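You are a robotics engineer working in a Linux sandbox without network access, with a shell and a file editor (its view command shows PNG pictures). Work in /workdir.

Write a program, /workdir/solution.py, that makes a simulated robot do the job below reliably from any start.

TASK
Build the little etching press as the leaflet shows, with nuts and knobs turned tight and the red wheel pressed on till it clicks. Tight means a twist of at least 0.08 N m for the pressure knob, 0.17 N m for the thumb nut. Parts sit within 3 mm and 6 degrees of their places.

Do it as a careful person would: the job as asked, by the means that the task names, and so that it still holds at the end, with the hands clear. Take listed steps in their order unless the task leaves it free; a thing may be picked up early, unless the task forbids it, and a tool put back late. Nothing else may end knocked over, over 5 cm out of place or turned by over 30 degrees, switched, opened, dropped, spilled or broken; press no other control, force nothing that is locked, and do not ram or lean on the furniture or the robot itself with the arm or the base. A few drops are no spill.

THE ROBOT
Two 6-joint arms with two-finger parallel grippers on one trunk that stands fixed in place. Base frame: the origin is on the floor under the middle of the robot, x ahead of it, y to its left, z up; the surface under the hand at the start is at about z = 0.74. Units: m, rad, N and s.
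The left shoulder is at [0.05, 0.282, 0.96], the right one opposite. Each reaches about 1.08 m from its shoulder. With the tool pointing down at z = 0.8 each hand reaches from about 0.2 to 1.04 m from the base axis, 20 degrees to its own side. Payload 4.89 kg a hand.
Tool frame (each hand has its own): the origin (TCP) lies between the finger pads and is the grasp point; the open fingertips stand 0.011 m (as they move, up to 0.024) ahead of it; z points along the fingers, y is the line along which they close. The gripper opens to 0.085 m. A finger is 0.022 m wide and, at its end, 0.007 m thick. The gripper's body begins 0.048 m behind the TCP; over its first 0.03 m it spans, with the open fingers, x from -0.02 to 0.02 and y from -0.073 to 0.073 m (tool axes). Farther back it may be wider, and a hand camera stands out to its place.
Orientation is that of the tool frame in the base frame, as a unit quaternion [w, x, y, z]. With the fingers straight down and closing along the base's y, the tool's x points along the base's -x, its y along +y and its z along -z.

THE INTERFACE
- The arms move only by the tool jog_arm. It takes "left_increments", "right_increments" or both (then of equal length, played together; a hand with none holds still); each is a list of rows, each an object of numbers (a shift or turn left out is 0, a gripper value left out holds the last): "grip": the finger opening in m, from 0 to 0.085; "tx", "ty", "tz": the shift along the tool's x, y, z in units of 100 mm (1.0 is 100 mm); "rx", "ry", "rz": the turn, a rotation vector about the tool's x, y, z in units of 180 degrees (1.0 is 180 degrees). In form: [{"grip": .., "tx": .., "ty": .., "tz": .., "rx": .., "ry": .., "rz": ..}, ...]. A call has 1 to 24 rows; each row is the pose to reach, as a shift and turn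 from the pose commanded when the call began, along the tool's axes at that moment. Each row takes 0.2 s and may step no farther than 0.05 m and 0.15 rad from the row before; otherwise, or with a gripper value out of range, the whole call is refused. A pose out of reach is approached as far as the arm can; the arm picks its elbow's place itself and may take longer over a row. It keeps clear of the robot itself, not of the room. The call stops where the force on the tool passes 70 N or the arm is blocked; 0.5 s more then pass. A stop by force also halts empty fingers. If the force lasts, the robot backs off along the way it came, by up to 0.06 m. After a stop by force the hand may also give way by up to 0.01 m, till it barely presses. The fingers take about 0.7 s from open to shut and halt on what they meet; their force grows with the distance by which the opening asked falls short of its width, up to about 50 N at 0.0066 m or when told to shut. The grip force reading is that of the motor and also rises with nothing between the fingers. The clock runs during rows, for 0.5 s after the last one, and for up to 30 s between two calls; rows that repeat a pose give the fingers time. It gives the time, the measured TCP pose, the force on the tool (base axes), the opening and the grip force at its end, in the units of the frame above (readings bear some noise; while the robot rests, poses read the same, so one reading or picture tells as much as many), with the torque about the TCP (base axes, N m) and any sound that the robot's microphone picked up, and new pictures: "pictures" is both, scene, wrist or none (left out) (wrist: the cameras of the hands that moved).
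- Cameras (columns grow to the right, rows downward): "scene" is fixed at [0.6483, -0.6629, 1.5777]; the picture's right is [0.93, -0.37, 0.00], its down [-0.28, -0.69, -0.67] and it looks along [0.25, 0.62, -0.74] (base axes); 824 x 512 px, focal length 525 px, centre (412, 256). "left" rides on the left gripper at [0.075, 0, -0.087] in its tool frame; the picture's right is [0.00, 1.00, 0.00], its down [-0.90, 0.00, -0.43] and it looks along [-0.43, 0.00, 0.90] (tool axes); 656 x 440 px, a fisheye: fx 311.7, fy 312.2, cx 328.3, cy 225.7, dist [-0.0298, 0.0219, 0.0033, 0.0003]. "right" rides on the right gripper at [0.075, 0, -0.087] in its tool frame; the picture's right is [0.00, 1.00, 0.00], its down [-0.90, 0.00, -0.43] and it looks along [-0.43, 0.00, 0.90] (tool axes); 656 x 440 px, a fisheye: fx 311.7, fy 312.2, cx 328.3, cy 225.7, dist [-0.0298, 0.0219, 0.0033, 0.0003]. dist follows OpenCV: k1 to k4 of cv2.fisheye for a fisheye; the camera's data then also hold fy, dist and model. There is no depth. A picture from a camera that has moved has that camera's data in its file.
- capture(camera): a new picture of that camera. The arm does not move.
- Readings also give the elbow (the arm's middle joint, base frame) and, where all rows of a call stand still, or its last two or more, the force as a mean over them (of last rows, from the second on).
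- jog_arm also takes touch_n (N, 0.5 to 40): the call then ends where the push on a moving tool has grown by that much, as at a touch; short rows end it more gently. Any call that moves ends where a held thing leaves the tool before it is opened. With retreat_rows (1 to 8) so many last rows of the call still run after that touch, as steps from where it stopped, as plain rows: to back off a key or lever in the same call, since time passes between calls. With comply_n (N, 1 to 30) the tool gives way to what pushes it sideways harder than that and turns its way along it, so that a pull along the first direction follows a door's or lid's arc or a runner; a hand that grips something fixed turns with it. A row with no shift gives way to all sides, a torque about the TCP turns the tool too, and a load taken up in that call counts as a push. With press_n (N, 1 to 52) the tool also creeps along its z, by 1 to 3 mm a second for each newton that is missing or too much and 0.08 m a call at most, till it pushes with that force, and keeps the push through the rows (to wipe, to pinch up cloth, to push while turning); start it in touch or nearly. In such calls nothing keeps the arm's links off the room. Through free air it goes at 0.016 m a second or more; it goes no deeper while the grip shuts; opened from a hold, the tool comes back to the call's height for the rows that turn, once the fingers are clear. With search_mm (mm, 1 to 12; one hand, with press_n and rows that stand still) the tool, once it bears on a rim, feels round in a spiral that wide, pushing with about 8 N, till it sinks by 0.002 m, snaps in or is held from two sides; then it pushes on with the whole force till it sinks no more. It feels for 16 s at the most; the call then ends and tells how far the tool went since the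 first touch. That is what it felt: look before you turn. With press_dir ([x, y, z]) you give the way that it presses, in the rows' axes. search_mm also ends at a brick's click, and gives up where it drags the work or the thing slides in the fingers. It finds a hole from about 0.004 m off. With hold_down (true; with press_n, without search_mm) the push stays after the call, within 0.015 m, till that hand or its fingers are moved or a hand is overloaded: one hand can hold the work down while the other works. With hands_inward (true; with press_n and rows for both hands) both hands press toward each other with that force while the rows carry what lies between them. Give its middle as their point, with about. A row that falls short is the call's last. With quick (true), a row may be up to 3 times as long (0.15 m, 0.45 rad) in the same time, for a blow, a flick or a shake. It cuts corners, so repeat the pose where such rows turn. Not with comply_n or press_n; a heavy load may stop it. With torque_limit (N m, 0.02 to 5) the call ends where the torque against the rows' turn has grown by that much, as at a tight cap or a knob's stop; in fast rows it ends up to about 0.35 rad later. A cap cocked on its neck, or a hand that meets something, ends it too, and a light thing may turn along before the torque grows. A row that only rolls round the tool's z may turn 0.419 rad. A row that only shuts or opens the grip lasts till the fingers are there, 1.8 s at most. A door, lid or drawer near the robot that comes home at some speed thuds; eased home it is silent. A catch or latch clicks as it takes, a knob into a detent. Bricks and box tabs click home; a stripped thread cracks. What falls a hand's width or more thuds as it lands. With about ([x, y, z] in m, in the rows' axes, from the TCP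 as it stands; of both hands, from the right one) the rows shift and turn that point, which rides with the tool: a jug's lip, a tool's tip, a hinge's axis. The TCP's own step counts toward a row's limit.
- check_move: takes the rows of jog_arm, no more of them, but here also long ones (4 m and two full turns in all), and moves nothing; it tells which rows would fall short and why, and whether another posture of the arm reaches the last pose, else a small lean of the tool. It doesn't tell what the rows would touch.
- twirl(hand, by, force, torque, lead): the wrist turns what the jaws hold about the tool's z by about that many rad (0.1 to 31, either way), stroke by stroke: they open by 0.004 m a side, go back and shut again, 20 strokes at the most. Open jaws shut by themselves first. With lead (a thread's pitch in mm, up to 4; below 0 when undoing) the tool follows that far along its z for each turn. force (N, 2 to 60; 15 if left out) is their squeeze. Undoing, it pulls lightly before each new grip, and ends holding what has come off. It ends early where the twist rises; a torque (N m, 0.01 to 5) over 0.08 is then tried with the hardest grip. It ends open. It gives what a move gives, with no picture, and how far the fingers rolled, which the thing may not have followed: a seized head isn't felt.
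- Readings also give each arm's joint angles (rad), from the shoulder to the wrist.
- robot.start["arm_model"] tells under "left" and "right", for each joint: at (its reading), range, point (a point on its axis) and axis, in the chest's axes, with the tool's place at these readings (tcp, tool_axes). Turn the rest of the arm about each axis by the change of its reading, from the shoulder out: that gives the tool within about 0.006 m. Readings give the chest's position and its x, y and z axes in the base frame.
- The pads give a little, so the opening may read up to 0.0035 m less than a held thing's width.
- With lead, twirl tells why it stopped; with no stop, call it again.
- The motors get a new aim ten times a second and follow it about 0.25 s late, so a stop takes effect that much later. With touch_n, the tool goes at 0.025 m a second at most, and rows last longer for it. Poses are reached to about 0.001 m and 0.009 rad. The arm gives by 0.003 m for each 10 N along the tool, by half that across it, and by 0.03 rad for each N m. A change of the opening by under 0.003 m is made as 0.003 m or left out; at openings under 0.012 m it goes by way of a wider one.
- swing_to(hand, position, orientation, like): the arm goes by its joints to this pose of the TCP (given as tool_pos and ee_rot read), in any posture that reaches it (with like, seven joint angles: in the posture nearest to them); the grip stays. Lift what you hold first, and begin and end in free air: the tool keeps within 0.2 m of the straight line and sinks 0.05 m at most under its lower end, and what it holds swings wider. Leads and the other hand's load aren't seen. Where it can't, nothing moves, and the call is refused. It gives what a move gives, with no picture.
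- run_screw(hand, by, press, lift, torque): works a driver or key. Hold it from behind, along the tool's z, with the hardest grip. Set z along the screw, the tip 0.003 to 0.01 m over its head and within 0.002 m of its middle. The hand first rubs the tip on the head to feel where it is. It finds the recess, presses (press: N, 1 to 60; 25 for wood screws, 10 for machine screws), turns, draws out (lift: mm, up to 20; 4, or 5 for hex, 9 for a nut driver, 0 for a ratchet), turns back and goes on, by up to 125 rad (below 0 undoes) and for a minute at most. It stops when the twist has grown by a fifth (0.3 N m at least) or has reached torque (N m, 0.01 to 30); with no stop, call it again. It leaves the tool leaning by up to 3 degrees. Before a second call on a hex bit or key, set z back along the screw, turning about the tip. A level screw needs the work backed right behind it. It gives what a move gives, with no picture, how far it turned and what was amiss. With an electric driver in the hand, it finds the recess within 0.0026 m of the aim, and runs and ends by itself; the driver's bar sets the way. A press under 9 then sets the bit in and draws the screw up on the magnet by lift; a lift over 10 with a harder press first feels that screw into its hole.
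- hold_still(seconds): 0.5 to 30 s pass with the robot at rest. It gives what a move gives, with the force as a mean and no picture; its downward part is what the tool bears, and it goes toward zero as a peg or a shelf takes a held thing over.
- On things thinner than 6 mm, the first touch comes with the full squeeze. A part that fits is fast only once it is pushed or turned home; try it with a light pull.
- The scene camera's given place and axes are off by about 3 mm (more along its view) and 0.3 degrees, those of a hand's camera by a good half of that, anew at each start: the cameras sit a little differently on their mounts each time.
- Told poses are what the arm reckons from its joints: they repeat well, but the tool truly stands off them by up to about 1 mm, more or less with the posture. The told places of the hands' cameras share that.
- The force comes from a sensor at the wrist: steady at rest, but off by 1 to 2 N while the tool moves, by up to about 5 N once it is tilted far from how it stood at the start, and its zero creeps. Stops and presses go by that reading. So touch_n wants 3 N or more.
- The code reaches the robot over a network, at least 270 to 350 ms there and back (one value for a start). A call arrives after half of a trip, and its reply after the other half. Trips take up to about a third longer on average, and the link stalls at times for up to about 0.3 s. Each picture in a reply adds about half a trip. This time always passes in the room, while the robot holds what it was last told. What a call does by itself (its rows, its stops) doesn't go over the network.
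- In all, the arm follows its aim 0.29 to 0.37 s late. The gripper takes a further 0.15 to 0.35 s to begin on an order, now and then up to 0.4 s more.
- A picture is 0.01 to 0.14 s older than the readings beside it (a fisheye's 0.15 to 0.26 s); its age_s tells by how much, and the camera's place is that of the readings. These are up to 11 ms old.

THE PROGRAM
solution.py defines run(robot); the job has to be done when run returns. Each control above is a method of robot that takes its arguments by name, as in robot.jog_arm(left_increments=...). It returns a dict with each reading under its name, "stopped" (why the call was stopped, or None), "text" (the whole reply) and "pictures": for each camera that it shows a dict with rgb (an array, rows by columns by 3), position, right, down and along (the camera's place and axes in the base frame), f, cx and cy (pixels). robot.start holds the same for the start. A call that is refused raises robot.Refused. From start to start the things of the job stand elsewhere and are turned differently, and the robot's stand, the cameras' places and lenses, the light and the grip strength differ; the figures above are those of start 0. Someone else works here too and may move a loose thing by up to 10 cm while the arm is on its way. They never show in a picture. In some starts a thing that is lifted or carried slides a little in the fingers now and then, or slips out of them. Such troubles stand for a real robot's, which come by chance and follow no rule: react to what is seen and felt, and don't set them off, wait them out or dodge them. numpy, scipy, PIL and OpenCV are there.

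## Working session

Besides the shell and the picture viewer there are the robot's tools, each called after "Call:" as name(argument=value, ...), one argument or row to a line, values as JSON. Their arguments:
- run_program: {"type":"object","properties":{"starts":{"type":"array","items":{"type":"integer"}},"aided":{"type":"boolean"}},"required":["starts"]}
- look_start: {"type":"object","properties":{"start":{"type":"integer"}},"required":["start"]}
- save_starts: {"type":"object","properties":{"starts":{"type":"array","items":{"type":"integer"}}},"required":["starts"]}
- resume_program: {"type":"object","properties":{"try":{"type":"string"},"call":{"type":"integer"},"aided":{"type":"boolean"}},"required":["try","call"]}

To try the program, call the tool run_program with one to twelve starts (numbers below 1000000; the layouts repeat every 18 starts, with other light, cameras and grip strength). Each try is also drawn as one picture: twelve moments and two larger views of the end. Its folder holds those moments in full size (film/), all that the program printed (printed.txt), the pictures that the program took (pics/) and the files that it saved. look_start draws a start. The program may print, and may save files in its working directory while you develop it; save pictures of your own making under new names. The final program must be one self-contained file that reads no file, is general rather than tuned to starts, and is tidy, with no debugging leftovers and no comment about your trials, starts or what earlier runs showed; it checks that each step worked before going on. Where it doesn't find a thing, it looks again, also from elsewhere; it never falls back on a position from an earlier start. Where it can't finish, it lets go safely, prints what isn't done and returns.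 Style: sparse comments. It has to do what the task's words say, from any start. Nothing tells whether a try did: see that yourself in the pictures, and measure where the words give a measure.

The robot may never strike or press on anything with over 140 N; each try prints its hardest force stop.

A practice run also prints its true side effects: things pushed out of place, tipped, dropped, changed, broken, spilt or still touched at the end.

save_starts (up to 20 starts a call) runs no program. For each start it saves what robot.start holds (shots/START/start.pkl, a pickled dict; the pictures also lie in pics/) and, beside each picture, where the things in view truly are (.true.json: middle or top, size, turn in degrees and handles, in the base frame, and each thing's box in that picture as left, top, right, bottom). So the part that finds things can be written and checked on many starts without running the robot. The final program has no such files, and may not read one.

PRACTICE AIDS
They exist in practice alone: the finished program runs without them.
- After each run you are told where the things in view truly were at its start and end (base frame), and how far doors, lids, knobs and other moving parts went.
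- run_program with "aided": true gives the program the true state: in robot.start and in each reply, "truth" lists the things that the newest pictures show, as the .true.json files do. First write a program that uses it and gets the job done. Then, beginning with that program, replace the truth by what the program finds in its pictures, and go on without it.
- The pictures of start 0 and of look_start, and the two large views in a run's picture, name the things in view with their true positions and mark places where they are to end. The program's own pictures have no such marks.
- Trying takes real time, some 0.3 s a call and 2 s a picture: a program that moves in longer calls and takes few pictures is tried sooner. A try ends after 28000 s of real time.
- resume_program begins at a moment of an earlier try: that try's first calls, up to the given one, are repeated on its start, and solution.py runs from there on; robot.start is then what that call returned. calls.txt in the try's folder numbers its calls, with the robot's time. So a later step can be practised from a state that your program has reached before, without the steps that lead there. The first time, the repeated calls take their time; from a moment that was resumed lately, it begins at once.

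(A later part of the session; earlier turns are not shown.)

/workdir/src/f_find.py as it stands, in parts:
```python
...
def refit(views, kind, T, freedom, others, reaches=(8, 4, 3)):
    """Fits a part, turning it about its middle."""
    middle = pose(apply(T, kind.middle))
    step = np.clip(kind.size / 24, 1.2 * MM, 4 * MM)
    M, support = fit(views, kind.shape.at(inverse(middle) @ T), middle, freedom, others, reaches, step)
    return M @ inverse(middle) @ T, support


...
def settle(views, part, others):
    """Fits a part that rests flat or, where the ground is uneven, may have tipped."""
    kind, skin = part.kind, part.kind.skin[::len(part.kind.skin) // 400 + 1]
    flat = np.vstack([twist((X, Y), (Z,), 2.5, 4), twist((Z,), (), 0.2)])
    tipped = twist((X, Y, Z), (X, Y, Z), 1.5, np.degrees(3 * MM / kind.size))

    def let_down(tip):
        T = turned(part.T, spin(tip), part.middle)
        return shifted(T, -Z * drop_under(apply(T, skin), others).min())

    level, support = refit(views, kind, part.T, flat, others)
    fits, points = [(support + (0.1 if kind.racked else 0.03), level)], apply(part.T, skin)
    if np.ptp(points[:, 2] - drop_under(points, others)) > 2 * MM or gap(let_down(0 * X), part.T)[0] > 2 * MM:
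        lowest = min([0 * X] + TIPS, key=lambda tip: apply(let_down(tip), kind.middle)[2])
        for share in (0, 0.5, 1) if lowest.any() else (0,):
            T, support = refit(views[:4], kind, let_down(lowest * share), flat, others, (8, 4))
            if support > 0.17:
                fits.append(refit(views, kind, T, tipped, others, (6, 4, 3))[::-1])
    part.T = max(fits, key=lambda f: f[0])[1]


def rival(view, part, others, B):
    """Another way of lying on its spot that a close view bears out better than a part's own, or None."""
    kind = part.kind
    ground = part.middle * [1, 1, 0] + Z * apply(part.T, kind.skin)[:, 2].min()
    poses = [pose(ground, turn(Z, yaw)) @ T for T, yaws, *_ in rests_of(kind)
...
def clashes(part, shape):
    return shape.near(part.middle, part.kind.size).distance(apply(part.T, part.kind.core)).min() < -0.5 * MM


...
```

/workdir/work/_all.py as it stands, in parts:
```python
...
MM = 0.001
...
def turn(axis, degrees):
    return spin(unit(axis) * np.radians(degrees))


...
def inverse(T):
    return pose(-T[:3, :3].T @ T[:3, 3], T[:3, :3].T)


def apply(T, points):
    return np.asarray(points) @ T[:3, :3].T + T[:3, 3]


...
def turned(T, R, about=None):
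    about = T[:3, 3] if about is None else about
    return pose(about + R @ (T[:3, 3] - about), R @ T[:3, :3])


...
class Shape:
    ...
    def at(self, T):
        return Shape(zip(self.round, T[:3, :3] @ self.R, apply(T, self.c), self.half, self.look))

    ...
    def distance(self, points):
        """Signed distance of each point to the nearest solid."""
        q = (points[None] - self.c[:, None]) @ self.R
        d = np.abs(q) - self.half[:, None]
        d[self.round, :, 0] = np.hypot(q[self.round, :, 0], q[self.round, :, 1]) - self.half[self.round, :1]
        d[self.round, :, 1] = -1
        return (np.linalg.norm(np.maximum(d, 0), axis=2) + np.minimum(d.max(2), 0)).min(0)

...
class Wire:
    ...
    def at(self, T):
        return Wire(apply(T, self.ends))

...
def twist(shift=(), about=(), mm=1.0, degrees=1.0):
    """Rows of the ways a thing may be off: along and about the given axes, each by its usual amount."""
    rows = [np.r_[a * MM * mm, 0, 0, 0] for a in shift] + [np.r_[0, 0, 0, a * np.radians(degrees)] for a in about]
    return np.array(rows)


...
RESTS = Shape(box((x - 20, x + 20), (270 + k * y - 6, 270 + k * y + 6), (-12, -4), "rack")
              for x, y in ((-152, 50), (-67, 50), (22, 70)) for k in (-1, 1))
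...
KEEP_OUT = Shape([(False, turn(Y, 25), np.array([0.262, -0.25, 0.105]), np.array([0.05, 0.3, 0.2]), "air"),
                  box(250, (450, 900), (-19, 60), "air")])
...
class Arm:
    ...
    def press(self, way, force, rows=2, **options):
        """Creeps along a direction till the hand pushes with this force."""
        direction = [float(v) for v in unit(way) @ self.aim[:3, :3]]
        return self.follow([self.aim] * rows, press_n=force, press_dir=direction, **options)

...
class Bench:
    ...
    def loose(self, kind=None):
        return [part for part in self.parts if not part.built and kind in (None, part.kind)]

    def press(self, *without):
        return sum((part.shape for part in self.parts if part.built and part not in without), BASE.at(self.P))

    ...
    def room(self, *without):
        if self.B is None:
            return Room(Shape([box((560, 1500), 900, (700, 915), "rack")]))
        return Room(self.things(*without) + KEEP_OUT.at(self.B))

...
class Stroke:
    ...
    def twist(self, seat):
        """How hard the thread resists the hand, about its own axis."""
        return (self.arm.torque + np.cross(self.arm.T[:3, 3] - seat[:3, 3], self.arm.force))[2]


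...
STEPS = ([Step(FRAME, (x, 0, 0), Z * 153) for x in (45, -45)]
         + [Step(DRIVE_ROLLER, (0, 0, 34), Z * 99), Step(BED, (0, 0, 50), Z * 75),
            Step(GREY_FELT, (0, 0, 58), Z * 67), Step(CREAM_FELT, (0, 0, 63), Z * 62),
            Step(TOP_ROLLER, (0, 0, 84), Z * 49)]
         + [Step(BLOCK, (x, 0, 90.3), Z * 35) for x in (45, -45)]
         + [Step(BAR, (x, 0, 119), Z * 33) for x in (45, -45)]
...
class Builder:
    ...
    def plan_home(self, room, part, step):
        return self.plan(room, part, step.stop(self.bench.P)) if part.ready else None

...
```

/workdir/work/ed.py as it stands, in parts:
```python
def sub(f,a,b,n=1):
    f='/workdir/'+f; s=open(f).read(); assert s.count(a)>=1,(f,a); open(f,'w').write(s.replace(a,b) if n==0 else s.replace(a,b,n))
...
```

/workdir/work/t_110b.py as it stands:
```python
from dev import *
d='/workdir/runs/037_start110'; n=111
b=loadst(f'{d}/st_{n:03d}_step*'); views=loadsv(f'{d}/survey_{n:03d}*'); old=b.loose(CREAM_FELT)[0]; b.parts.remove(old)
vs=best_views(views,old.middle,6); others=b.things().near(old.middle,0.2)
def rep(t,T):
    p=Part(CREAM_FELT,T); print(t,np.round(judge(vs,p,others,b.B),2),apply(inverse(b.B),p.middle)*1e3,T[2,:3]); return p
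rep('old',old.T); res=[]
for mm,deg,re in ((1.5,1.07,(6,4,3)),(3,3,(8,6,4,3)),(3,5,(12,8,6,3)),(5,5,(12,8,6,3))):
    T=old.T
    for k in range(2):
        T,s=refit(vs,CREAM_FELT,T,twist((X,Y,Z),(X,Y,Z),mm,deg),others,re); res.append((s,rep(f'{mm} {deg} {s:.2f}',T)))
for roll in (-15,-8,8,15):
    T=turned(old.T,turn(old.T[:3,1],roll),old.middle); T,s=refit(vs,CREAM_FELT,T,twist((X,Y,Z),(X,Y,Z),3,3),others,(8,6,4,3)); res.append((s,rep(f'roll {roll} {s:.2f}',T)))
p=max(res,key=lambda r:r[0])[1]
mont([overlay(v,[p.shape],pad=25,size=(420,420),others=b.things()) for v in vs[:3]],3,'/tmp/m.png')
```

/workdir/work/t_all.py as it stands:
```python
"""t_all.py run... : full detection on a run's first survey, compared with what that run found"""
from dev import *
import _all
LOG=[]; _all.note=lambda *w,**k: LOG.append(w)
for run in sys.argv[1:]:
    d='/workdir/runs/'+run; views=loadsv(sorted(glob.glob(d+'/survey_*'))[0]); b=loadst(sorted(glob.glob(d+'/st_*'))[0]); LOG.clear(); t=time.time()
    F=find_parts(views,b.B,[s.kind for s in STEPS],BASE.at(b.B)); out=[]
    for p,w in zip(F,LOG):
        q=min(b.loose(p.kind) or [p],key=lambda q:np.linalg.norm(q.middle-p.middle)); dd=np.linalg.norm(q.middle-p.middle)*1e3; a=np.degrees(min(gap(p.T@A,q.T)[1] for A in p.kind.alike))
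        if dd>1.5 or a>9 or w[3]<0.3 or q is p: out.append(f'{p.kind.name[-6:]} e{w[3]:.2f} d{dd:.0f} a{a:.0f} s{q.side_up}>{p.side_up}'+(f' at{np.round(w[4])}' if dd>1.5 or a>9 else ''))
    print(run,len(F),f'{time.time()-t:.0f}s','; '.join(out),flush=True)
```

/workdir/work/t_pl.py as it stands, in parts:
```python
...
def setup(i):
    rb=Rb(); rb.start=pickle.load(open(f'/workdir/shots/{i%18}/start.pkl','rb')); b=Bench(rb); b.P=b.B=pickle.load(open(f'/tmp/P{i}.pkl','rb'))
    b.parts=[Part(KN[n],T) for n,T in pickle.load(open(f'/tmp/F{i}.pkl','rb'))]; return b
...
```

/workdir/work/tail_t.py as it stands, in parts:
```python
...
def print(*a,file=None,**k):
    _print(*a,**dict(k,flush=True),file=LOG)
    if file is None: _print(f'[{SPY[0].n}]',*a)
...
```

View /tmp/m.png

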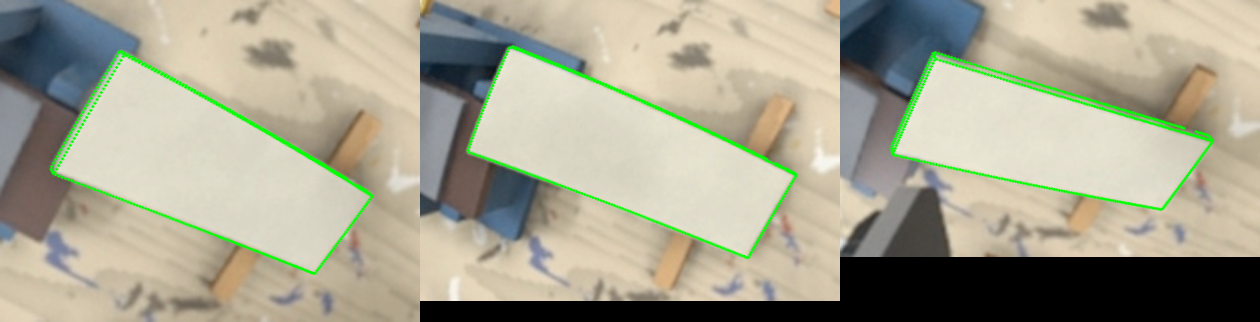

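```bash
cd /workdir/work; export OMP_NUM_THREADS=1 OPENBLAS_NUM_THREADS=1; python3 - <<'E'
from ed import *
f='src/f_find.py'
sub(f,'''                fits.append(refit(views, kind, T, tipped, others, (6, 4, 3))[::-1])
''','''                fits.append(refit(views, kind, T, tipped, others, (6, 4, 3))[::-1])
    support, best = max(fits, key=lambda f: f[0])
    if best is not level and kind.size > 0.1 and 0.25 < support < 0.5:  # a long part may lean steeply on something
        for roll in (0, -10, 10):
            T = turned(best, turn(best[:3, 1], roll), apply(best, kind.middle))
            T, support = refit(views, kind, T, twist((X, Y, Z), (X, Y, Z), 3, 3), others, (8, 6, 4, 3))
            fits.append((support - 0.1, T))
''')
E
python3 -c "import dev"; (timeout 570 python3 t_long.py 0 > /tmp/l0.txt 2>&1 &); timeout 560 python3 t_long.py 1 > /tmp/l1.txt 2>&1; sleep 15; cat /tmp/l0.txt /tmp/l1.txt | sed 's/np.float64//g'
```

```text
15
036_start100 59 42s [('side frame', 0.6, (0.9))] [(0.63)]
037_start110 111 40s [('bearing block', 0.38, (0.0)), ('cream felt', 0.34, None)] [(0.37)]
037_start115 46 55s [('side frame', 0.58, (0.0)), ('pressure knob', 0.39, (0.0)), ('thumb nut', 0.37, (0.0))] [(0.58), (0.39), (0.36)]
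038_start119 222 44s [('bearing block', 0.56, (0.0)), ('side frame', 0.26, (67.8))] [(0.56), (0.55)]
038_start119 267 34s [('side frame', 0.25, (298.7))] [(0.52)]
040_start121 96 24s [('press bed', 0.68, (0.0))] [(0.68)]
040_start123 173 32s [('bridge bar', 0.67, (0.1))] [(0.66)]
15
036_start107 265 35s [('bridge bar', 0.67, (0.0))] [(0.67)]
037_start110 260 47s [('bridge bar', 0.59, (0.0))] [(0.58)]
038_start119 100 55s [('bearing block', 0.54, (0.0)), ('side frame', 0.27, (68.5))] [(0.53), (0.53)]
038_start119 244 35s [('side frame', 0.27, (204.9))] [(0.55)]
038_start119 348 42s [('bearing block', 0.55, (0.0)), ('side frame', 0.25, (66.9))] [(0.57), (0.54)]
040_start121 122 22s [('press bed', 0.67, (0.0))] [(0.67)]
040_start126 85 35s [('press bed', 0.65, (0.0)), ('pressure knob', 0.38, (0.0))] [(0.65), (0.38)]
```

```bash
cd /workdir/work; export OMP_NUM_THREADS=1 OPENBLAS_NUM_THREADS=1; (timeout 570 python3 t_all.py 040_start120 040_start121 040_start122 040_start123 040_start124 037_start113 > /tmp/a0.txt 2>&1 &); sleep 3; timeout 560 python3 t_all.py 040_start125 040_start126 040_start127 040_start128 040_start129 037_start114 > /tmp/a1.txt 2>&1; sleep 10; cat /tmp/a0.txt /tmp/a1.txt
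```

```text
040_start120 18 75s 
040_start121 18 68s 
040_start122 18 61s 
040_start123 18 60s 
040_start124 18 55s 
037_start113 18 61s 
040_start125 18 87s 
040_start126 18 72s 
040_start127 18 61s 
040_start128 18 62s 
040_start129 18 50s 
037_start114 18 57s 
```

```bash
cd /workdir/work; export OMP_NUM_THREADS=1 OPENBLAS_NUM_THREADS=1; python3 t_110.py; grep -n "def settle" -A30 ../src/f_find.py
```

```text
old [-28.39 169.28  33.86] 24.080241088792047 (np.float64(0.33681878398074155), np.True_, np.float64(85.19478241273356))
[  0.58   1.   251.96] [-27.12 166.11  26.94] 27.8 True
[ 0.1   1.   34.41] [-23.72 220.86  -2.47] 0.0 False
[ 0.1   1.   34.31] [-23.88 220.46  -1.78] 0.0 False
[ 0.21  0.   11.68] [-77.28 288.15  -1.83] 0.0 False
[0.18 0.   4.38] [ 30.87 211.43  -1.63] 0.0 False
[0.17 0.   1.64] [ 31.12 211.31  -2.29] 0.0 False
[  0.13   1.   -14.96] [  4.95 120.26  62.44] 0.0 False
[  0.12   0.   -22.03] [  1.12 121.3   67.53] 0.0 False
[  0.08   0.   -32.7 ] [-24.18 127.92  -9.51] 0.0 True
240:def settle(views, part, others):
241-    """Fits a part that rests flat or, where the ground is uneven, may have tipped."""
242-    kind, skin = part.kind, part.kind.skin[::len(part.kind.skin) // 400 + 1]
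243-    flat = np.vstack([twist((X, Y), (Z,), 2.5, 4), twist((Z,), (), 0.2)])
244-    tipped = twist((X, Y, Z), (X, Y, Z), 1.5, np.degrees(3 * MM / kind.size))
245-
246-    def let_down(tip):
247-        T = turned(part.T, spin(tip), part.middle)
248-        return shifted(T, -Z * drop_under(apply(T, skin), others).min())
249-
250-    level, support = refit(views, kind, part.T, flat, others)
251-    fits, points = [(support + (0.1 if kind.racked else 0.03), level)], apply(part.T, skin)
252-    if np.ptp(points[:, 2] - drop_under(points, others)) > 2 * MM or gap(let_down(0 * X), part.T)[0] > 2 * MM:
253-        lowest = min([0 * X] + TIPS, key=lambda tip: apply(let_down(tip), kind.middle)[2])
254-        for share in (0, 0.5, 1) if lowest.any() else (0,):
255-            T, support = refit(views[:4], kind, let_down(lowest * share), flat, others, (8, 4))
256-            if support > 0.17:
257-                fits.append(refit(views, kind, T, tipped, others, (6, 4, 3))[::-1])
258-    support, best = max(fits, key=lambda f: f[0])
259-    if best is not level and kind.size > 0.1 and 0.25 < support < 0.5:  # a long part may lean steeply on something
260-        for roll in (0, -10, 10):
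261-            T = turned(best, turn(best[:3, 1], roll), apply(best, kind.middle))
262-            T, support = refit(views, kind, T, twist((X, Y, Z), (X, Y, Z), 3, 3), others, (8, 6, 4, 3))
263-            fits.append((support - 0.1, T))
264-    part.T = max(fits, key=lambda f: f[0])[1]
265-
266-
267-def rival(view, part, others, B):
268-    """Another way of lying on its spot that a close view bears out better than a part's own, or None."""
269-    kind = part.kind
270-    ground = part.middle * [1, 1, 0] + Z * apply(part.T, kind.skin)[:, 2].min()
```

```bash
cd /workdir/work; export OMP_NUM_THREADS=1 OPENBLAS_NUM_THREADS=1; cat >> t_110b.py <<'E'
solid=sum((q.shape for q in b.loose()),b.press())+(RESTS+KEEP_OUT).at(b.B)
pts=apply(p.T,p.kind.core); dd=solid.distance(pts); k=dd.argsort()[:5]; print(dd[k]*1e3,apply(inverse(b.P),pts[k])*1e3)
pts=apply(p.T,p.kind.skin); print('lowest',apply(inverse(b.B),pts)[:,2].min()*1e3)
b.parts.append(p)
import t_pl
bb=t_pl.setup(2); b.arms=bb.arms; B=Builder(b); B.todo=STEPS[5:]
plan=B.plan_home(b.room(p),p,STEPS[5]); print(plan and plan.cost)
E
python3 t_110b.py | tail -9
```

```text
roll 8 0.36 [  0.36   1.   105.51] [-28.58 167.47  36.51] [-0.37  0.45  0.82]
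roll 15 0.34 [ 0.34  1.   85.3 ] [-29.72 168.62  38.81] [-0.47  0.45  0.76]
[-0.83 -0.22  1.69  2.15  2.35] [[-48.2  226.65  -5.1 ]
 [-48.21 227.11  -4.22]
 [-48.51 221.35  -2.31]
 [-25.24 103.53  60.15]
 [-19.25 103.29  60.35]]
lowest -13.457537926729767
3.45725853704879
```

```bash
cd /workdir/work; export OMP_NUM_THREADS=1 OPENBLAS_NUM_THREADS=1; python3 - <<'E'
from ed import *
sub('src/f_find.py','part.kind.core)).min() < -0.5 * MM','part.kind.core)).min() < -1.3 * MM')
E
python3 t_110.py | head -3; (timeout 500 python3 t_all.py 037_start110 037_start111 037_start112 037_start115 036_start100 036_start101 > /tmp/a0.txt 2>&1 &); sleep 3; timeout 490 python3 t_all.py 037_start116 037_start117 037_start118 037_start119 036_start103 036_start104 > /tmp/a1.txt 2>&1; sleep 10; cat /tmp/a0.txt /tmp/a1.txt
```

```text
found cream felt 0.45 0.58 [-27.12 166.11  26.94] 27.79
old [-28.39 169.28  33.86] 24.080241088792047 (np.float64(0.33681878398074155), np.True_, np.float64(85.19478241273356))
[  0.58   1.   251.96] [-27.12 166.11  26.94] 27.8 False
037_start110 18 63s 
037_start111 18 50s 
037_start112 18 60s 
037_start115 18 71s 
036_start100 18 65s 
036_start101 18 68s 
037_start116 18 63s 
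037_start117 18 54s 
037_start118 18 65s 
037_start119 18 73s 
036_start103 18 68s 
036_start104 18 56s 
```

```bash
cd /workdir/work; python3 final.py; cd ..; python3 -m py_compile solution.py && echo ok; grep -nE "note\(|open\(|pickle|dump|restore|truth" solution.py; cp solution.py work/clean_v2.py; cp -r src work/src_ctx10b; diff work/clean_v1.py work/clean_v2.py
```

```text
unused local outline others
unused local outline view
1972 lines
ok
1125a1126,1131
>     support, best = max(fits, key=lambda f: f[0])
>     if best is not level and kind.size > 0.1 and 0.25 < support < 0.5:  # a long part may lean steeply on something
>         for roll in (0, -10, 10):
>             T = turned(best, turn(best[:3, 1], roll), apply(best, kind.middle))
>             T, support = refit(views, kind, T, twist((X, Y, Z), (X, Y, Z), 3, 3), others, (8, 6, 4, 3))
>             fits.append((support - 0.1, T))
1152c1158,1164
<     return shape.near(part.middle, part.kind.size).distance(apply(part.T, part.kind.core)).min() < -0.5 * MM
---
>     return shape.near(part.middle, part.kind.size).distance(apply(part.T, part.kind.core)).min() < -1.3 * MM
> 
> 
> def slid(part):
>     """Copies of a part moved along its long sides, since those alone can pass for a fit."""
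>     axes = [a for a, length in zip(part.T[:3, :3].T, np.ptp(part.kind.skin, axis=0)) if length > 0.1 and abs(a[2]) < 0.5]
>     return [Part(part.kind, shifted(part.T, axis * by * 0.012)) for axis in axes for by in (-3, -2, -1, 1, 2, 3)]
1168c1180
<             return 0.0
---
>             return 0.0, False, 0.0, part
1170,1171c1182
<         tried.append((*judge(best, part, others, B), part))
<         return tried[-1][0]
---
>         return (*judge(best, part, others, B), part)
1179,1180c1190,1196
<                     if weigh(part) > 0.22 and sided:
<                         weigh(other_way)
---
>                     marks = [weigh(part)]
>                     if marks[0][0] > 0.22 and sided:
>                         marks.append(weigh(other_way))
>                     edges, _, _, clearest = max(marks, key=lambda mark: mark[0])
>                     if len(tops) and 0.25 < edges < 0.5:
>                         marks += [mark for mark in map(weigh, slid(clearest)) if mark[0] > edges + 0.05]
>                     tried += marks
1321c1337
<     def free_places(self, part, rest):
---
>     def free_places(self, part, rest, spare=0.01):
1330c1346,1348
<         for _ in range(4):
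---
>         footing, places = np.clip(apply(rest, skin), -0.02, 0.02), []
>         worth[room < np.ptp(apply(rest, skin)[:, :2], axis=0).min() / 2 + spare] = 0
>         while len(places) < 4 and worth.max() > 0.04:
1332,1335c1350,1355
<             worth[np.linalg.norm(spots - best, axis=1) < 0.06] = -np.inf
<             poses = [pose(best, turn(Z, yaw)) @ rest for yaw in range(0, 360, 30)]
<             yield [self.B @ T @ S for T in poses if others.distance(apply(T, skin)).min() > 0.01
<                    and floor_under(apply(T, skin)).min() == BOARD_TOP for S in spins]
---
>             lays = (pose(best, turn(Z, yaw)) for yaw in range(0, 360, 30))
>             poses = [self.B @ T @ rest @ S for T in lays if others.distance(apply(T @ rest, skin)).min() > spare
>                      and floor_under(apply(T, footing)).min() == BOARD_TOP for S in spins]
>             worth[np.linalg.norm(spots - best, axis=1) < (0.06 if poses else 0.005)] = 0
>             places += [poses] if poses else []
>         return places if places or spare < 0.01 else self.free_places(part, rest, 0.004)
1503c1523
<     for poses in filter(None, (poses for rest in rests_of(part.kind) for poses in bench.free_places(part, rest[0]))):
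---
>     for poses in (poses for rest in rests_of(part.kind) for poses in bench.free_places(part, rest[0])):
1727c1747
<         places = [list(bench.free_places(part, rest[0])) for rest in rests_of(kind)[:part.side_up + 1]]
---
>         places = [bench.free_places(part, rest[0]) for rest in rests_of(kind)[:part.side_up + 1]]
1827,1830c1847
<             bench.go(arm, shifted(part.T @ plan.grip, visit.way), visit.opening)
<             close_on(arm, part, plan.grip, plan.width)
<             lift(arm, unit(visit.way) * 0.008)
<             if not lower(arm, seat, unit(visit.way) * 0.008):
---
>             if not self.reseat(part, seat, plan):
1832a1850,1861
> 
>     def reseat(self, part, seat, plan):
>         """Takes a part that sits off and lowers it on its seat again. Tells whether it got there."""
>         arm, visit, room = plan.arm, plan.visits[1], self.bench.room(part)
>         along = seat[:3, 1]
>         seat = shifted(seat, along * np.clip((part.T - seat)[:3, 3] @ along, -0.5 * MM, 0.5 * MM))  # against overshooting
>         grips = [shifted(plan.grip, Y * by * MM) for by in ((0, -1, 1, -2, 2) if part.kind.racked else (0,))]
>         grip = max(grips, key=lambda G: min(2.5 * MM, *(room.clearance(T @ G, visit.opening) for T in (part.T, seat))))
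>         self.bench.go(arm, shifted(part.T @ grip, visit.way), visit.opening)
>         close_on(arm, part, grip, plan.width)
>         lift(arm, unit(visit.way) * 0.008)
>         return lower(arm, seat, unit(visit.way) * 0.008)
```

Call:
run_program(
  starts=[140,141,142,143,144,145,146,147,148,149],
)

```text
start 140: the program ran to its end; ended at 1657 s after 527 calls; force stops 0; side effects: none; picture: runs/043_start140/film.png
truly, at the start (base frame, m): drive roller middle [0.906, -0.061, 0.765], turned -90.0 degrees; top roller middle [0.915, -0.131, 0.765], turned -90.0 degrees; press bed middle [0.867, 0.38, 0.761], turned -90.0 degrees; grey press felt middle [0.778, 0.38, 0.759], turned -90.0 degrees; cream press felt middle [0.693, 0.38, 0.759], turned -90.0 degrees; side frame middle [0.95, 0.445, 0.809], turned -90.0 degrees; bearing block middle [0.641, 0.027, 0.76], turned -179.0 degrees; bridge bar middle [0.759, -0.047, 0.755], turned 10.0 degrees; side frame middle [0.95, 0.31, 0.809], turned -90.0 degrees; bearing block middle [0.749, 0.028, 0.76], turned 143.0 degrees; bridge bar middle [0.797, -0.176, 0.755], turned 25.0 degrees; thumb nut middle [0.837, 0.244, 0.755], turned -54.0 degrees; thumb nut middle [0.696, 0.002, 0.755], turned 70.0 degrees; thumb nut middle [0.842, -0.248, 0.755], turned -150.0 degrees; thumb nut middle [0.749, -0.236, 0.755], turned -90.0 degrees; pressure knob middle [0.734, 0.114, 0.759], turned -82.0 degrees
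truly, at the end (base frame, m): drive roller middle [0.837, 0.111, 0.795], turned -91.0 degrees; top roller middle [0.845, 0.11, 0.845], turned -91.0 degrees; press bed middle [0.845, 0.11, 0.815], turned -91.0 degrees; grey press felt middle [0.845, 0.11, 0.821], turned 90.0 degrees; cream press felt middle [0.845, 0.11, 0.826], turned -90.0 degrees; side frame middle [0.8, 0.111, 0.821], turned 90.0 degrees; bearing block middle [0.8, 0.111, 0.862], turned 90.0 degrees; bridge bar middle [0.89, 0.11, 0.886], turned -90.0 degrees; side frame middle [0.89, 0.11, 0.821], turned -90.0 degrees; bearing block middle [0.89, 0.11, 0.862], turned 90.0 degrees; bridge bar middle [0.8, 0.111, 0.886], turned 90.0 degrees; thumb nut middle [0.89, 0.07, 0.899], turned -6.0 degrees; thumb nut middle [0.89, 0.15, 0.899], turned 91.0 degrees; thumb nut middle [0.8, 0.071, 0.899], turned -128.0 degrees; thumb nut middle [0.8, 0.151, 0.899], turned -55.0 degrees; pressure knob middle [0.8, 0.111, 0.898], turned -127.0 degrees
grey felt: the left arm was stopped in row 3 (left hand): the held thing left the tool; the commanded pose is now the measured one
The press is built.

start 141: the program ran to its end; ended at 1654 s after 550 calls; force stops 0; side effects: none; picture: runs/043_start141/film.png
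truly, at the start (base frame, m): drive roller middle [0.906, -0.161, 0.765], turned -90.0 degrees; top roller middle [0.915, -0.231, 0.765], turned -90.0 degrees; press bed middle [0.867, 0.28, 0.761], turned -90.0 degrees; grey press felt middle [0.778, 0.28, 0.759], turned -90.0 degrees; cream press felt middle [0.693, 0.28, 0.759], turned -90.0 degrees; side frame middle [0.95, 0.345, 0.809], turned -90.0 degrees; bearing block middle [0.65, -0.071, 0.76], turned -72.0 degrees; bridge bar middle [0.729, -0.047, 0.755], turned -105.0 degrees; side frame middle [0.95, 0.21, 0.809], turned -90.0 degrees; bearing block middle [0.76, 0.091, 0.76], turned 172.0 degrees; bridge bar middle [0.796, -0.36, 0.755], turned 105.0 degrees; thumb nut middle [0.761, 0.151, 0.755], turned -171.0 degrees; thumb nut middle [0.813, -0.204, 0.755], turned -98.0 degrees; thumb nut middle [0.851, -0.308, 0.755], turned -37.0 degrees; thumb nut middle [0.658, -0.021, 0.755], turned -113.0 degrees; pressure knob middle [0.638, 0.048, 0.755], turned 131.0 degrees
truly, at the end (base frame, m): drive roller middle [0.837, 0.011, 0.795], turned -90.0 degrees; top roller middle [0.845, 0.01, 0.845], turned -90.0 degrees; press bed middle [0.845, 0.012, 0.815], turned -90.0 degrees; grey press felt middle [0.845, 0.012, 0.821], turned -90.0 degrees; cream press felt middle [0.845, 0.012, 0.826], turned -90.0 degrees; side frame middle [0.8, 0.011, 0.821], turned -90.0 degrees; bearing block middle [0.8, 0.011, 0.862], turned -90.0 degrees; bridge bar middle [0.8, 0.011, 0.886], turned -90.0 degrees; side frame middle [0.89, 0.011, 0.821], turned -90.0 degrees; bearing block middle [0.89, 0.011, 0.862], turned 90.0 degrees; bridge bar middle [0.89, 0.01, 0.886], turned 89.0 degrees; thumb nut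 middle [0.89, -0.029, 0.899], turned 178.0 degrees; thumb nut middle [0.8, -0.029, 0.899], turned -86.0 degrees; thumb nut middle [0.8, 0.051, 0.899], turned -5.0 degrees; thumb nut middle [0.89, 0.051, 0.899], turned -96.0 degrees; pressure knob middle [0.8, 0.011, 0.898], turned -4.0 degrees
The press is built.

start 142: the program ran to its end; ended at 1725 s after 612 calls; force stops 0; side effects: none; picture: runs/043_start142/film.png
truly, at the start (base frame, m): drive roller middle [0.906, -0.211, 0.765], turned -90.0 degrees; top roller middle [0.915, -0.281, 0.765], turned -90.0 degrees; press bed middle [0.867, 0.23, 0.761], turned -90.0 degrees; grey press felt middle [0.778, 0.23, 0.759], turned -90.0 degrees; cream press felt middle [0.693, 0.23, 0.759], turned -90.0 degrees; side frame middle [0.95, 0.295, 0.809], turned -90.0 degrees; bearing block middle [0.796, -0.241, 0.76], turned 137.0 degrees; bridge bar middle [0.703, 0.05, 0.755], turned -179.0 degrees; side frame middle [0.95, 0.16, 0.809], turned -90.0 degrees; bearing block middle [0.879, -0.389, 0.76], turned -172.0 degrees; bridge bar middle [0.823, -0.357, 0.755], turned 75.0 degrees; thumb nut middle [0.658, -0.39, 0.755], turned -124.0 degrees; thumb nut middle [0.694, -0.153, 0.755], turned -98.0 degrees; thumb nut middle [0.735, -0.082, 0.755], turned 25.0 degrees; thumb nut middle [0.743, -0.314, 0.755], turned 10.0 degrees; pressure knob middle [0.69, -0.33, 0.774], turned -90.0 degrees
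truly, at the end (base frame, m): top roller middle [0.844, -0.04, 0.845], turned -90.0 degrees; press bed middle [0.846, -0.04, 0.815], turned -90.0 degrees; grey press felt middle [0.845, -0.04, 0.821], turned -90.0 degrees; cream press felt middle [0.845, -0.04, 0.826], turned -91.0 degrees; side frame middle [0.8, -0.039, 0.821], turned -90.0 degrees; bearing block middle [0.8, -0.039, 0.862], turned -90.0 degrees; bridge bar middle [0.889, -0.041, 0.886], turned -90.0 degrees; side frame middle [0.89, -0.04, 0.821], turned -90.0 degrees; bearing block middle [0.89, -0.04, 0.862], turned -90.0 degrees; bridge bar middle [0.8, -0.04, 0.886], turned 90.0 degrees; thumb nut middle [0.8, -0.08, 0.899], turned -104.0 degrees; thumb nut middle [0.8, 0.0, 0.899], turned -75.0 degrees; thumb nut middle [0.89, 0.0, 0.899], turned 42.0 degrees; thumb nut middle [0.89, -0.08, 0.899], turned 27.0 degrees; pressure knob middle [0.889, -0.041, 0.898], turned -75.0 degrees; pressure knob middle [0.8, -0.04, 0.898], turned -171.0 degrees
The press is built.

start 143: the program ran to its end; ended at 1753 s after 566 calls; force stops 0; side effects: none; picture: runs/043_start143/film.png
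truly, at the start (base frame, m): drive roller middle [0.906, -0.161, 0.765], turned -90.0 degrees; top roller middle [0.915, -0.231, 0.765], turned -90.0 degrees; press bed middle [0.867, 0.28, 0.761], turned -90.0 degrees; grey press felt middle [0.778, 0.28, 0.759], turned -90.0 degrees; cream press felt middle [0.693, 0.28, 0.759], turned -90.0 degrees; side frame middle [0.95, 0.345, 0.809], turned -90.0 degrees; bearing block middle [0.708, 0.07, 0.76], turned 130.0 degrees; bridge bar middle [0.807, -0.216, 0.755], turned -75.0 degrees; side frame middle [0.95, 0.21, 0.809], turned -90.0 degrees; bearing block middle [0.697, -0.043, 0.76], turned 31.0 degrees; bridge bar middle [0.836, -0.298, 0.755], turned 5.0 degrees; thumb nut middle [0.748, -0.11, 0.755], turned 105.0 degrees; thumb nut middle [0.853, -0.354, 0.755], turned -167.0 degrees; thumb nut middle [0.786, -0.343, 0.755], turned -25.0 degrees; thumb nut middle [0.642, -0.307, 0.755], turned -32.0 degrees; pressure knob middle [0.68, -0.123, 0.759], turned -119.0 degrees
truly, at the end (base frame, m): drive roller middle [0.838, 0.01, 0.795], turned -90.0 degrees; top roller middle [0.847, 0.01, 0.845], turned -89.0 degrees; press bed middle [0.847, 0.009, 0.815], turned -90.0 degrees; grey press felt middle [0.847, 0.011, 0.821], turned -90.0 degrees; cream press felt middle [0.847, 0.01, 0.826], turned -90.0 degrees; side frame middle [0.802, 0.009, 0.821], turned -90.0 degrees; bearing block middle [0.892, 0.011, 0.862], turned 90.0 degrees; bridge bar middle [0.801, 0.009, 0.886], turned 90.0 degrees; side frame middle [0.891, 0.011, 0.821], turned -90.0 degrees; bearing block middle [0.801, 0.009, 0.862], turned 90.0 degrees; bridge bar middle [0.891, 0.009, 0.886], turned 90.0 degrees; thumb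 nut middle [0.891, -0.03, 0.899], turned 107.0 degrees; thumb nut middle [0.801, -0.03, 0.899], turned -145.0 degrees; thumb nut middle [0.801, 0.05, 0.899], turned 12.0 degrees; thumb nut middle [0.891, 0.05, 0.899], turned -29.0 degrees; pressure knob middle [0.891, 0.009, 0.898], turned -157.0 degrees
The press is built.

start 144: the program ran to its end; ended at 1553 s after 483 calls; force stops 0; side effects: none; picture: runs/043_start144/film.png
truly, at the start (base frame, m): drive roller middle [0.906, -0.111, 0.765], turned -90.0 degrees; top roller middle [0.915, -0.181, 0.765], turned -90.0 degrees; press bed middle [0.867, 0.33, 0.761], turned -90.0 degrees; grey press felt middle [0.778, 0.33, 0.759], turned -90.0 degrees; cream press felt middle [0.693, 0.33, 0.759], turned -90.0 degrees; side frame middle [0.95, 0.395, 0.809], turned -90.0 degrees; bearing block middle [0.745, -0.048, 0.76], turned 136.0 degrees; bridge bar middle [0.818, -0.132, 0.755], turned 93.0 degrees; side frame middle [0.95, 0.26, 0.809], turned -90.0 degrees; bearing block middle [0.707, 0.101, 0.76], turned 94.0 degrees; bridge bar middle [0.782, -0.307, 0.755], turned 95.0 degrees; thumb nut middle [0.631, 0.046, 0.749], turned -87.0 degrees; thumb nut middle [0.67, -0.113, 0.755], turned 125.0 degrees; thumb nut middle [0.749, -0.224, 0.755], turned -90.0 degrees; thumb nut middle [0.843, -0.231, 0.755], turned -8.0 degrees; pressure knob middle [0.69, -0.23, 0.774], turned -90.0 degrees
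truly, at the end (base frame, m): drive roller middle [0.839, 0.06, 0.795], turned -90.0 degrees; top roller middle [0.847, 0.059, 0.845], turned -90.0 degrees; press bed middle [0.846, 0.059, 0.815], turned -90.0 degrees; grey press felt middle [0.848, 0.06, 0.821], turned 91.0 degrees; cream press felt middle [0.847, 0.06, 0.826], turned -90.0 degrees; side frame middle [0.801, 0.06, 0.821], turned 90.0 degrees; bearing block middle [0.892, 0.06, 0.862], turned 90.0 degrees; bridge bar middle [0.892, 0.059, 0.886], turned 90.0 degrees; side frame middle [0.892, 0.06, 0.821], turned -90.0 degrees; bearing block middle [0.802, 0.06, 0.862], turned 90.0 degrees; bridge bar middle [0.802, 0.06, 0.886], turned -90.0 degrees; thumb nut middle [0.801, 0.02, 0.899], turned -25.0 degrees; thumb nut middle [0.891, 0.1, 0.899], turned 150.0 degrees; thumb nut middle [0.891, 0.02, 0.899], turned -84.0 degrees; thumb nut middle [0.801, 0.1, 0.899], turned 22.0 degrees; pressure knob middle [0.892, 0.059, 0.898], turned -75.0 degrees
The press is built.

start 145: the program ran to its end; ended at 1729 s after 555 calls; force stops 0; side effects: none; picture: runs/043_start145/film.png
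truly, at the start (base frame, m): drive roller middle [0.906, -0.211, 0.765], turned -90.0 degrees; top roller middle [0.915, -0.281, 0.765], turned -90.0 degrees; press bed middle [0.867, 0.23, 0.761], turned -90.0 degrees; grey press felt middle [0.778, 0.23, 0.759], turned -90.0 degrees; cream press felt middle [0.693, 0.23, 0.759], turned -90.0 degrees; side frame middle [0.95, 0.295, 0.809], turned -90.0 degrees; bearing block middle [0.699, -0.097, 0.76], turned -158.0 degrees; bridge bar middle [0.803, -0.23, 0.755], turned -90.0 degrees; side frame middle [0.95, 0.16, 0.809], turned -90.0 degrees; bearing block middle [0.718, -0.221, 0.76], turned 94.0 degrees; bridge bar middle [0.708, -0.168, 0.755], turned 1.0 degrees; thumb nut middle [0.643, -0.068, 0.755], turned -176.0 degrees; thumb nut middle [0.73, -0.322, 0.755], turned -17.0 degrees; thumb nut middle [0.641, -0.374, 0.755], turned -51.0 degrees; thumb nut middle [0.641, -0.309, 0.755], turned -15.0 degrees; pressure knob middle [0.788, -0.376, 0.759], turned -135.0 degrees
truly, at the end (base frame, m): drive roller middle [0.838, -0.04, 0.795], turned -90.0 degrees; top roller middle [0.845, -0.04, 0.845], turned -90.0 degrees; press bed middle [0.846, -0.039, 0.815], turned -90.0 degrees; grey press felt middle [0.846, -0.04, 0.821], turned -91.0 degrees; cream press felt middle [0.846, -0.041, 0.826], turned -90.0 degrees; side frame middle [0.8, -0.04, 0.821], turned -90.0 degrees; bearing block middle [0.891, -0.04, 0.862], turned -90.0 degrees; bridge bar middle [0.801, -0.04, 0.886], turned -90.0 degrees; side frame middle [0.891, -0.04, 0.821], turned -90.0 degrees; bearing block middle [0.8, -0.04, 0.862], turned 90.0 degrees; bridge bar middle [0.89, -0.039, 0.886], turned 90.0 degrees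; thumb nut middle [0.891, -0.08, 0.899], turned -173.0 degrees; thumb nut middle [0.801, 0.0, 0.899], turned -6.0 degrees; thumb nut middle [0.891, 0.0, 0.899], turned 2.0 degrees; thumb nut middle [0.801, -0.08, 0.899], turned -23.0 degrees; pressure knob middle [0.801, -0.04, 0.898], turned -172.0 degrees
thumb nut: the right arm was stopped in row 3 (right hand): the held thing left the tool; the commanded pose is now the measured one
The press is built.

start 146: the program ran to its end; ended at 2122 s after 681 calls; force stops 0; side effects: none; picture: runs/043_start146/film.png
truly, at the start (base frame, m): drive roller middle [0.906, -0.111, 0.765], turned -90.0 degrees; top roller middle [0.915, -0.181, 0.765], turned -90.0 degrees; press bed middle [0.867, 0.33, 0.761], turned -90.0 degrees; grey press felt middle [0.778, 0.33, 0.759], turned -90.0 degrees; cream press felt middle [0.693, 0.33, 0.759], turned -90.0 degrees; side frame middle [0.95, 0.395, 0.809], turned -90.0 degrees; bearing block middle [0.672, 0.09, 0.76], turned -62.0 degrees; bridge bar middle [0.798, -0.109, 0.755], turned -74.0 degrees; side frame middle [0.95, 0.26, 0.809], turned -90.0 degrees; bearing block middle [0.852, -0.24, 0.76], turned 5.0 degrees; bridge bar middle [0.779, -0.307, 0.755], turned -104.0 degrees; thumb nut middle [0.658, -0.177, 0.755], turned -105.0 degrees; thumb nut middle [0.855, -0.294, 0.755], turned 146.0 degrees; thumb nut middle [0.644, 0.005, 0.755], turned -161.0 degrees; thumb nut middle [0.701, -0.03, 0.755], turned -177.0 degrees; pressure knob middle [0.723, 0.032, 0.759], turned -62.0 degrees
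truly, at the end (base frame, m): drive roller middle [0.838, 0.061, 0.795], turned -90.0 degrees; top roller middle [0.846, 0.061, 0.845], turned -90.0 degrees; press bed middle [0.845, 0.061, 0.815], turned -90.0 degrees; grey press felt middle [0.846, 0.063, 0.821], turned 90.0 degrees; cream press felt middle [0.845, 0.062, 0.826], turned -90.0 degrees; side frame middle [0.799, 0.061, 0.821], turned 90.0 degrees; bearing block middle [0.891, 0.062, 0.862], turned -90.0 degrees; bridge bar middle [0.889, 0.062, 0.886], turned -90.0 degrees; side frame middle [0.89, 0.062, 0.821], turned -90.0 degrees; bearing block middle [0.8, 0.061, 0.862], turned 90.0 degrees; bridge bar middle [0.8, 0.061, 0.886], turned -90.0 degrees; thumb nut middle [0.89, 0.021, 0.899], turned -81.0 degrees; thumb nut middle [0.8, 0.021, 0.899], turned 164.0 degrees; thumb nut middle [0.89, 0.101, 0.899], turned -169.0 degrees; thumb nut middle [0.8, 0.101, 0.899], turned -175.0 degrees; pressure knob middle [0.889, 0.062, 0.898], turned -139.0 degrees
side frame: the left arm was stopped in row 1 (left hand): the held thing left the tool; the commanded pose is now the measured one
The press is built.

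start 147: the program ran to its end; ended at 2023 s after 622 calls; force stops 0; side effects: none; picture: runs/043_start147/film.png
truly, at the start (base frame, m): drive roller middle [0.906, -0.061, 0.765], turned -90.0 degrees; top roller middle [0.915, -0.131, 0.765], turned -90.0 degrees; press bed middle [0.867, 0.38, 0.761], turned -90.0 degrees; grey press felt middle [0.778, 0.38, 0.759], turned -90.0 degrees; cream press felt middle [0.693, 0.38, 0.759], turned -90.0 degrees; side frame middle [0.95, 0.445, 0.809], turned -90.0 degrees; bearing block middle [0.675, 0.169, 0.76], turned -94.0 degrees; bridge bar middle [0.803, -0.08, 0.755], turned -90.0 degrees; side frame middle [0.95, 0.31, 0.809], turned -90.0 degrees; bearing block middle [0.617, -0.038, 0.751], turned 90.0 degrees; bridge bar middle [0.826, -0.258, 0.755], turned -32.0 degrees; thumb nut middle [0.671, 0.106, 0.755], turned -179.0 degrees; thumb nut middle [0.728, 0.044, 0.755], turned 25.0 degrees; thumb nut middle [0.699, -0.112, 0.755], turned 163.0 degrees; thumb nut middle [0.751, -0.005, 0.755], turned -24.0 degrees; pressure knob middle [0.647, -0.145, 0.757], turned 159.0 degrees
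truly, at the end (base frame, m): drive roller middle [0.837, 0.111, 0.795], turned -90.0 degrees; top roller middle [0.845, 0.11, 0.845], turned -90.0 degrees; press bed middle [0.844, 0.11, 0.815], turned -90.0 degrees; grey press felt middle [0.845, 0.111, 0.821], turned -90.0 degrees; cream press felt middle [0.843, 0.111, 0.826], turned -90.0 degrees; side frame middle [0.8, 0.111, 0.821], turned 90.0 degrees; bearing block middle [0.8, 0.111, 0.862], turned -90.0 degrees; bridge bar middle [0.89, 0.111, 0.886], turned -90.0 degrees; side frame middle [0.89, 0.11, 0.821], turned -90.0 degrees; bearing block middle [0.89, 0.11, 0.862], turned 90.0 degrees; bridge bar middle [0.8, 0.11, 0.886], turned 90.0 degrees; thumb nut middle [0.89, 0.071, 0.899], turned -169.0 degrees; thumb nut middle [0.8, 0.151, 0.899], turned 33.0 degrees; thumb nut middle [0.89, 0.151, 0.899], turned -179.0 degrees; thumb nut middle [0.8, 0.071, 0.899], turned -23.0 degrees; pressure knob middle [0.8, 0.11, 0.898], turned -162.0 degrees
top roller: it has slid too far in the fingers
bearing block: the left arm was stopped in row 1 (left hand): the held thing left the tool; the commanded pose is now the measured one
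The press is built.

start 148: the program ran to its end; ended at 1650 s after 509 calls; force stops 0; side effects: none; picture: runs/043_start148/film.png
truly, at the start (base frame, m): drive roller middle [0.906, -0.111, 0.765], turned -90.0 degrees; top roller middle [0.915, -0.181, 0.765], turned -90.0 degrees; press bed middle [0.867, 0.33, 0.761], turned -90.0 degrees; grey press felt middle [0.778, 0.33, 0.759], turned -90.0 degrees; cream press felt middle [0.693, 0.33, 0.759], turned -90.0 degrees; side frame middle [0.95, 0.395, 0.809], turned -90.0 degrees; bearing block middle [0.689, 0.218, 0.76], turned -8.0 degrees; bridge bar middle [0.695, -0.026, 0.755], turned 132.0 degrees; side frame middle [0.95, 0.26, 0.809], turned -90.0 degrees; bearing block middle [0.656, -0.21, 0.76], turned -136.0 degrees; bridge bar middle [0.765, -0.294, 0.755], turned 160.0 degrees; thumb nut middle [0.714, -0.105, 0.755], turned 123.0 degrees; thumb nut middle [0.834, -0.167, 0.755], turned 3.0 degrees; thumb nut middle [0.709, -0.196, 0.755], turned 102.0 degrees; thumb nut middle [0.65, -0.31, 0.755], turned 121.0 degrees; pressure knob middle [0.629, -0.113, 0.755], turned 147.0 degrees
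truly, at the end (base frame, m): drive roller middle [0.837, 0.061, 0.795], turned -90.0 degrees; top roller middle [0.844, 0.061, 0.845], turned -90.0 degrees; press bed middle [0.845, 0.06, 0.815], turned -90.0 degrees; grey press felt middle [0.846, 0.061, 0.821], turned 90.0 degrees; cream press felt middle [0.845, 0.06, 0.826], turned -90.0 degrees; side frame middle [0.8, 0.061, 0.821], turned 90.0 degrees; bearing block middle [0.889, 0.062, 0.862], turned -90.0 degrees; bridge bar middle [0.889, 0.061, 0.886], turned 90.0 degrees; side frame middle [0.89, 0.061, 0.821], turned -90.0 degrees; bearing block middle [0.8, 0.061, 0.862], turned -90.0 degrees; bridge bar middle [0.8, 0.061, 0.886], turned -90.0 degrees; thumb nut middle [0.89, 0.101, 0.899], turned 150.0 degrees; thumb nut middle [0.8, 0.021, 0.899], turned -5.0 degrees; thumb nut middle [0.8, 0.101, 0.899], turned -167.0 degrees; thumb nut middle [0.89, 0.021, 0.899], turned 144.0 degrees; pressure knob middle [0.889, 0.061, 0.898], turned 158.0 degrees
bridge bar: it is not where it was
The press is built.

start 149: the program ran to its end; ended at 1488 s after 499 calls; force stops 0; side effects: none; picture: runs/043_start149/film.png
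truly, at the start (base frame, m): drive roller middle [0.906, -0.211, 0.765], turned -90.0 degrees; top roller middle [0.915, -0.281, 0.765], turned -90.0 degrees; press bed middle [0.867, 0.23, 0.761], turned -90.0 degrees; grey press felt middle [0.778, 0.23, 0.759], turned -90.0 degrees; cream press felt middle [0.693, 0.23, 0.759], turned -90.0 degrees; side frame middle [0.95, 0.295, 0.809], turned -90.0 degrees; bearing block middle [0.752, -0.303, 0.76], turned 92.0 degrees; bridge bar middle [0.632, -0.03, 0.754], turned -47.0 degrees; side frame middle [0.95, 0.16, 0.809], turned -90.0 degrees; bearing block middle [0.684, -0.14, 0.76], turned 141.0 degrees; bridge bar middle [0.868, -0.386, 0.755], turned -71.0 degrees; thumb nut middle [0.707, -0.279, 0.755], turned -47.0 degrees; thumb nut middle [0.773, -0.225, 0.755], turned -77.0 degrees; thumb nut middle [0.739, -0.345, 0.755], turned -113.0 degrees; thumb nut middle [0.814, -0.279, 0.755], turned -167.0 degrees; pressure knob middle [0.731, -0.061, 0.759], turned 33.0 degrees
truly, at the end (base frame, m): drive roller middle [0.837, -0.04, 0.795], turned -90.0 degrees; top roller middle [0.845, -0.041, 0.845], turned -90.0 degrees; press bed middle [0.845, -0.039, 0.815], turned -90.0 degrees; grey press felt middle [0.845, -0.038, 0.821], turned -90.0 degrees; cream press felt middle [0.845, -0.039, 0.826], turned -90.0 degrees; side frame middle [0.799, -0.04, 0.821], turned -90.0 degrees; bearing block middle [0.8, -0.04, 0.862], turned -90.0 degrees; bridge bar middle [0.89, -0.039, 0.886], turned -90.0 degrees; side frame middle [0.89, -0.04, 0.821], turned -90.0 degrees; bearing block middle [0.89, -0.04, 0.862], turned -90.0 degrees; bridge bar middle [0.8, -0.039, 0.886], turned 90.0 degrees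; thumb nut middle [0.8, 0.0, 0.899], turned -28.0 degrees; thumb nut middle [0.8, -0.08, 0.899], turned -62.0 degrees; thumb nut middle [0.89, 0.0, 0.899], turned -83.0 degrees; thumb nut middle [0.89, -0.08, 0.899], turned -139.0 degrees; pressure knob middle [0.8, -0.039, 0.898], turned 72.0 degrees
The press is built.
```

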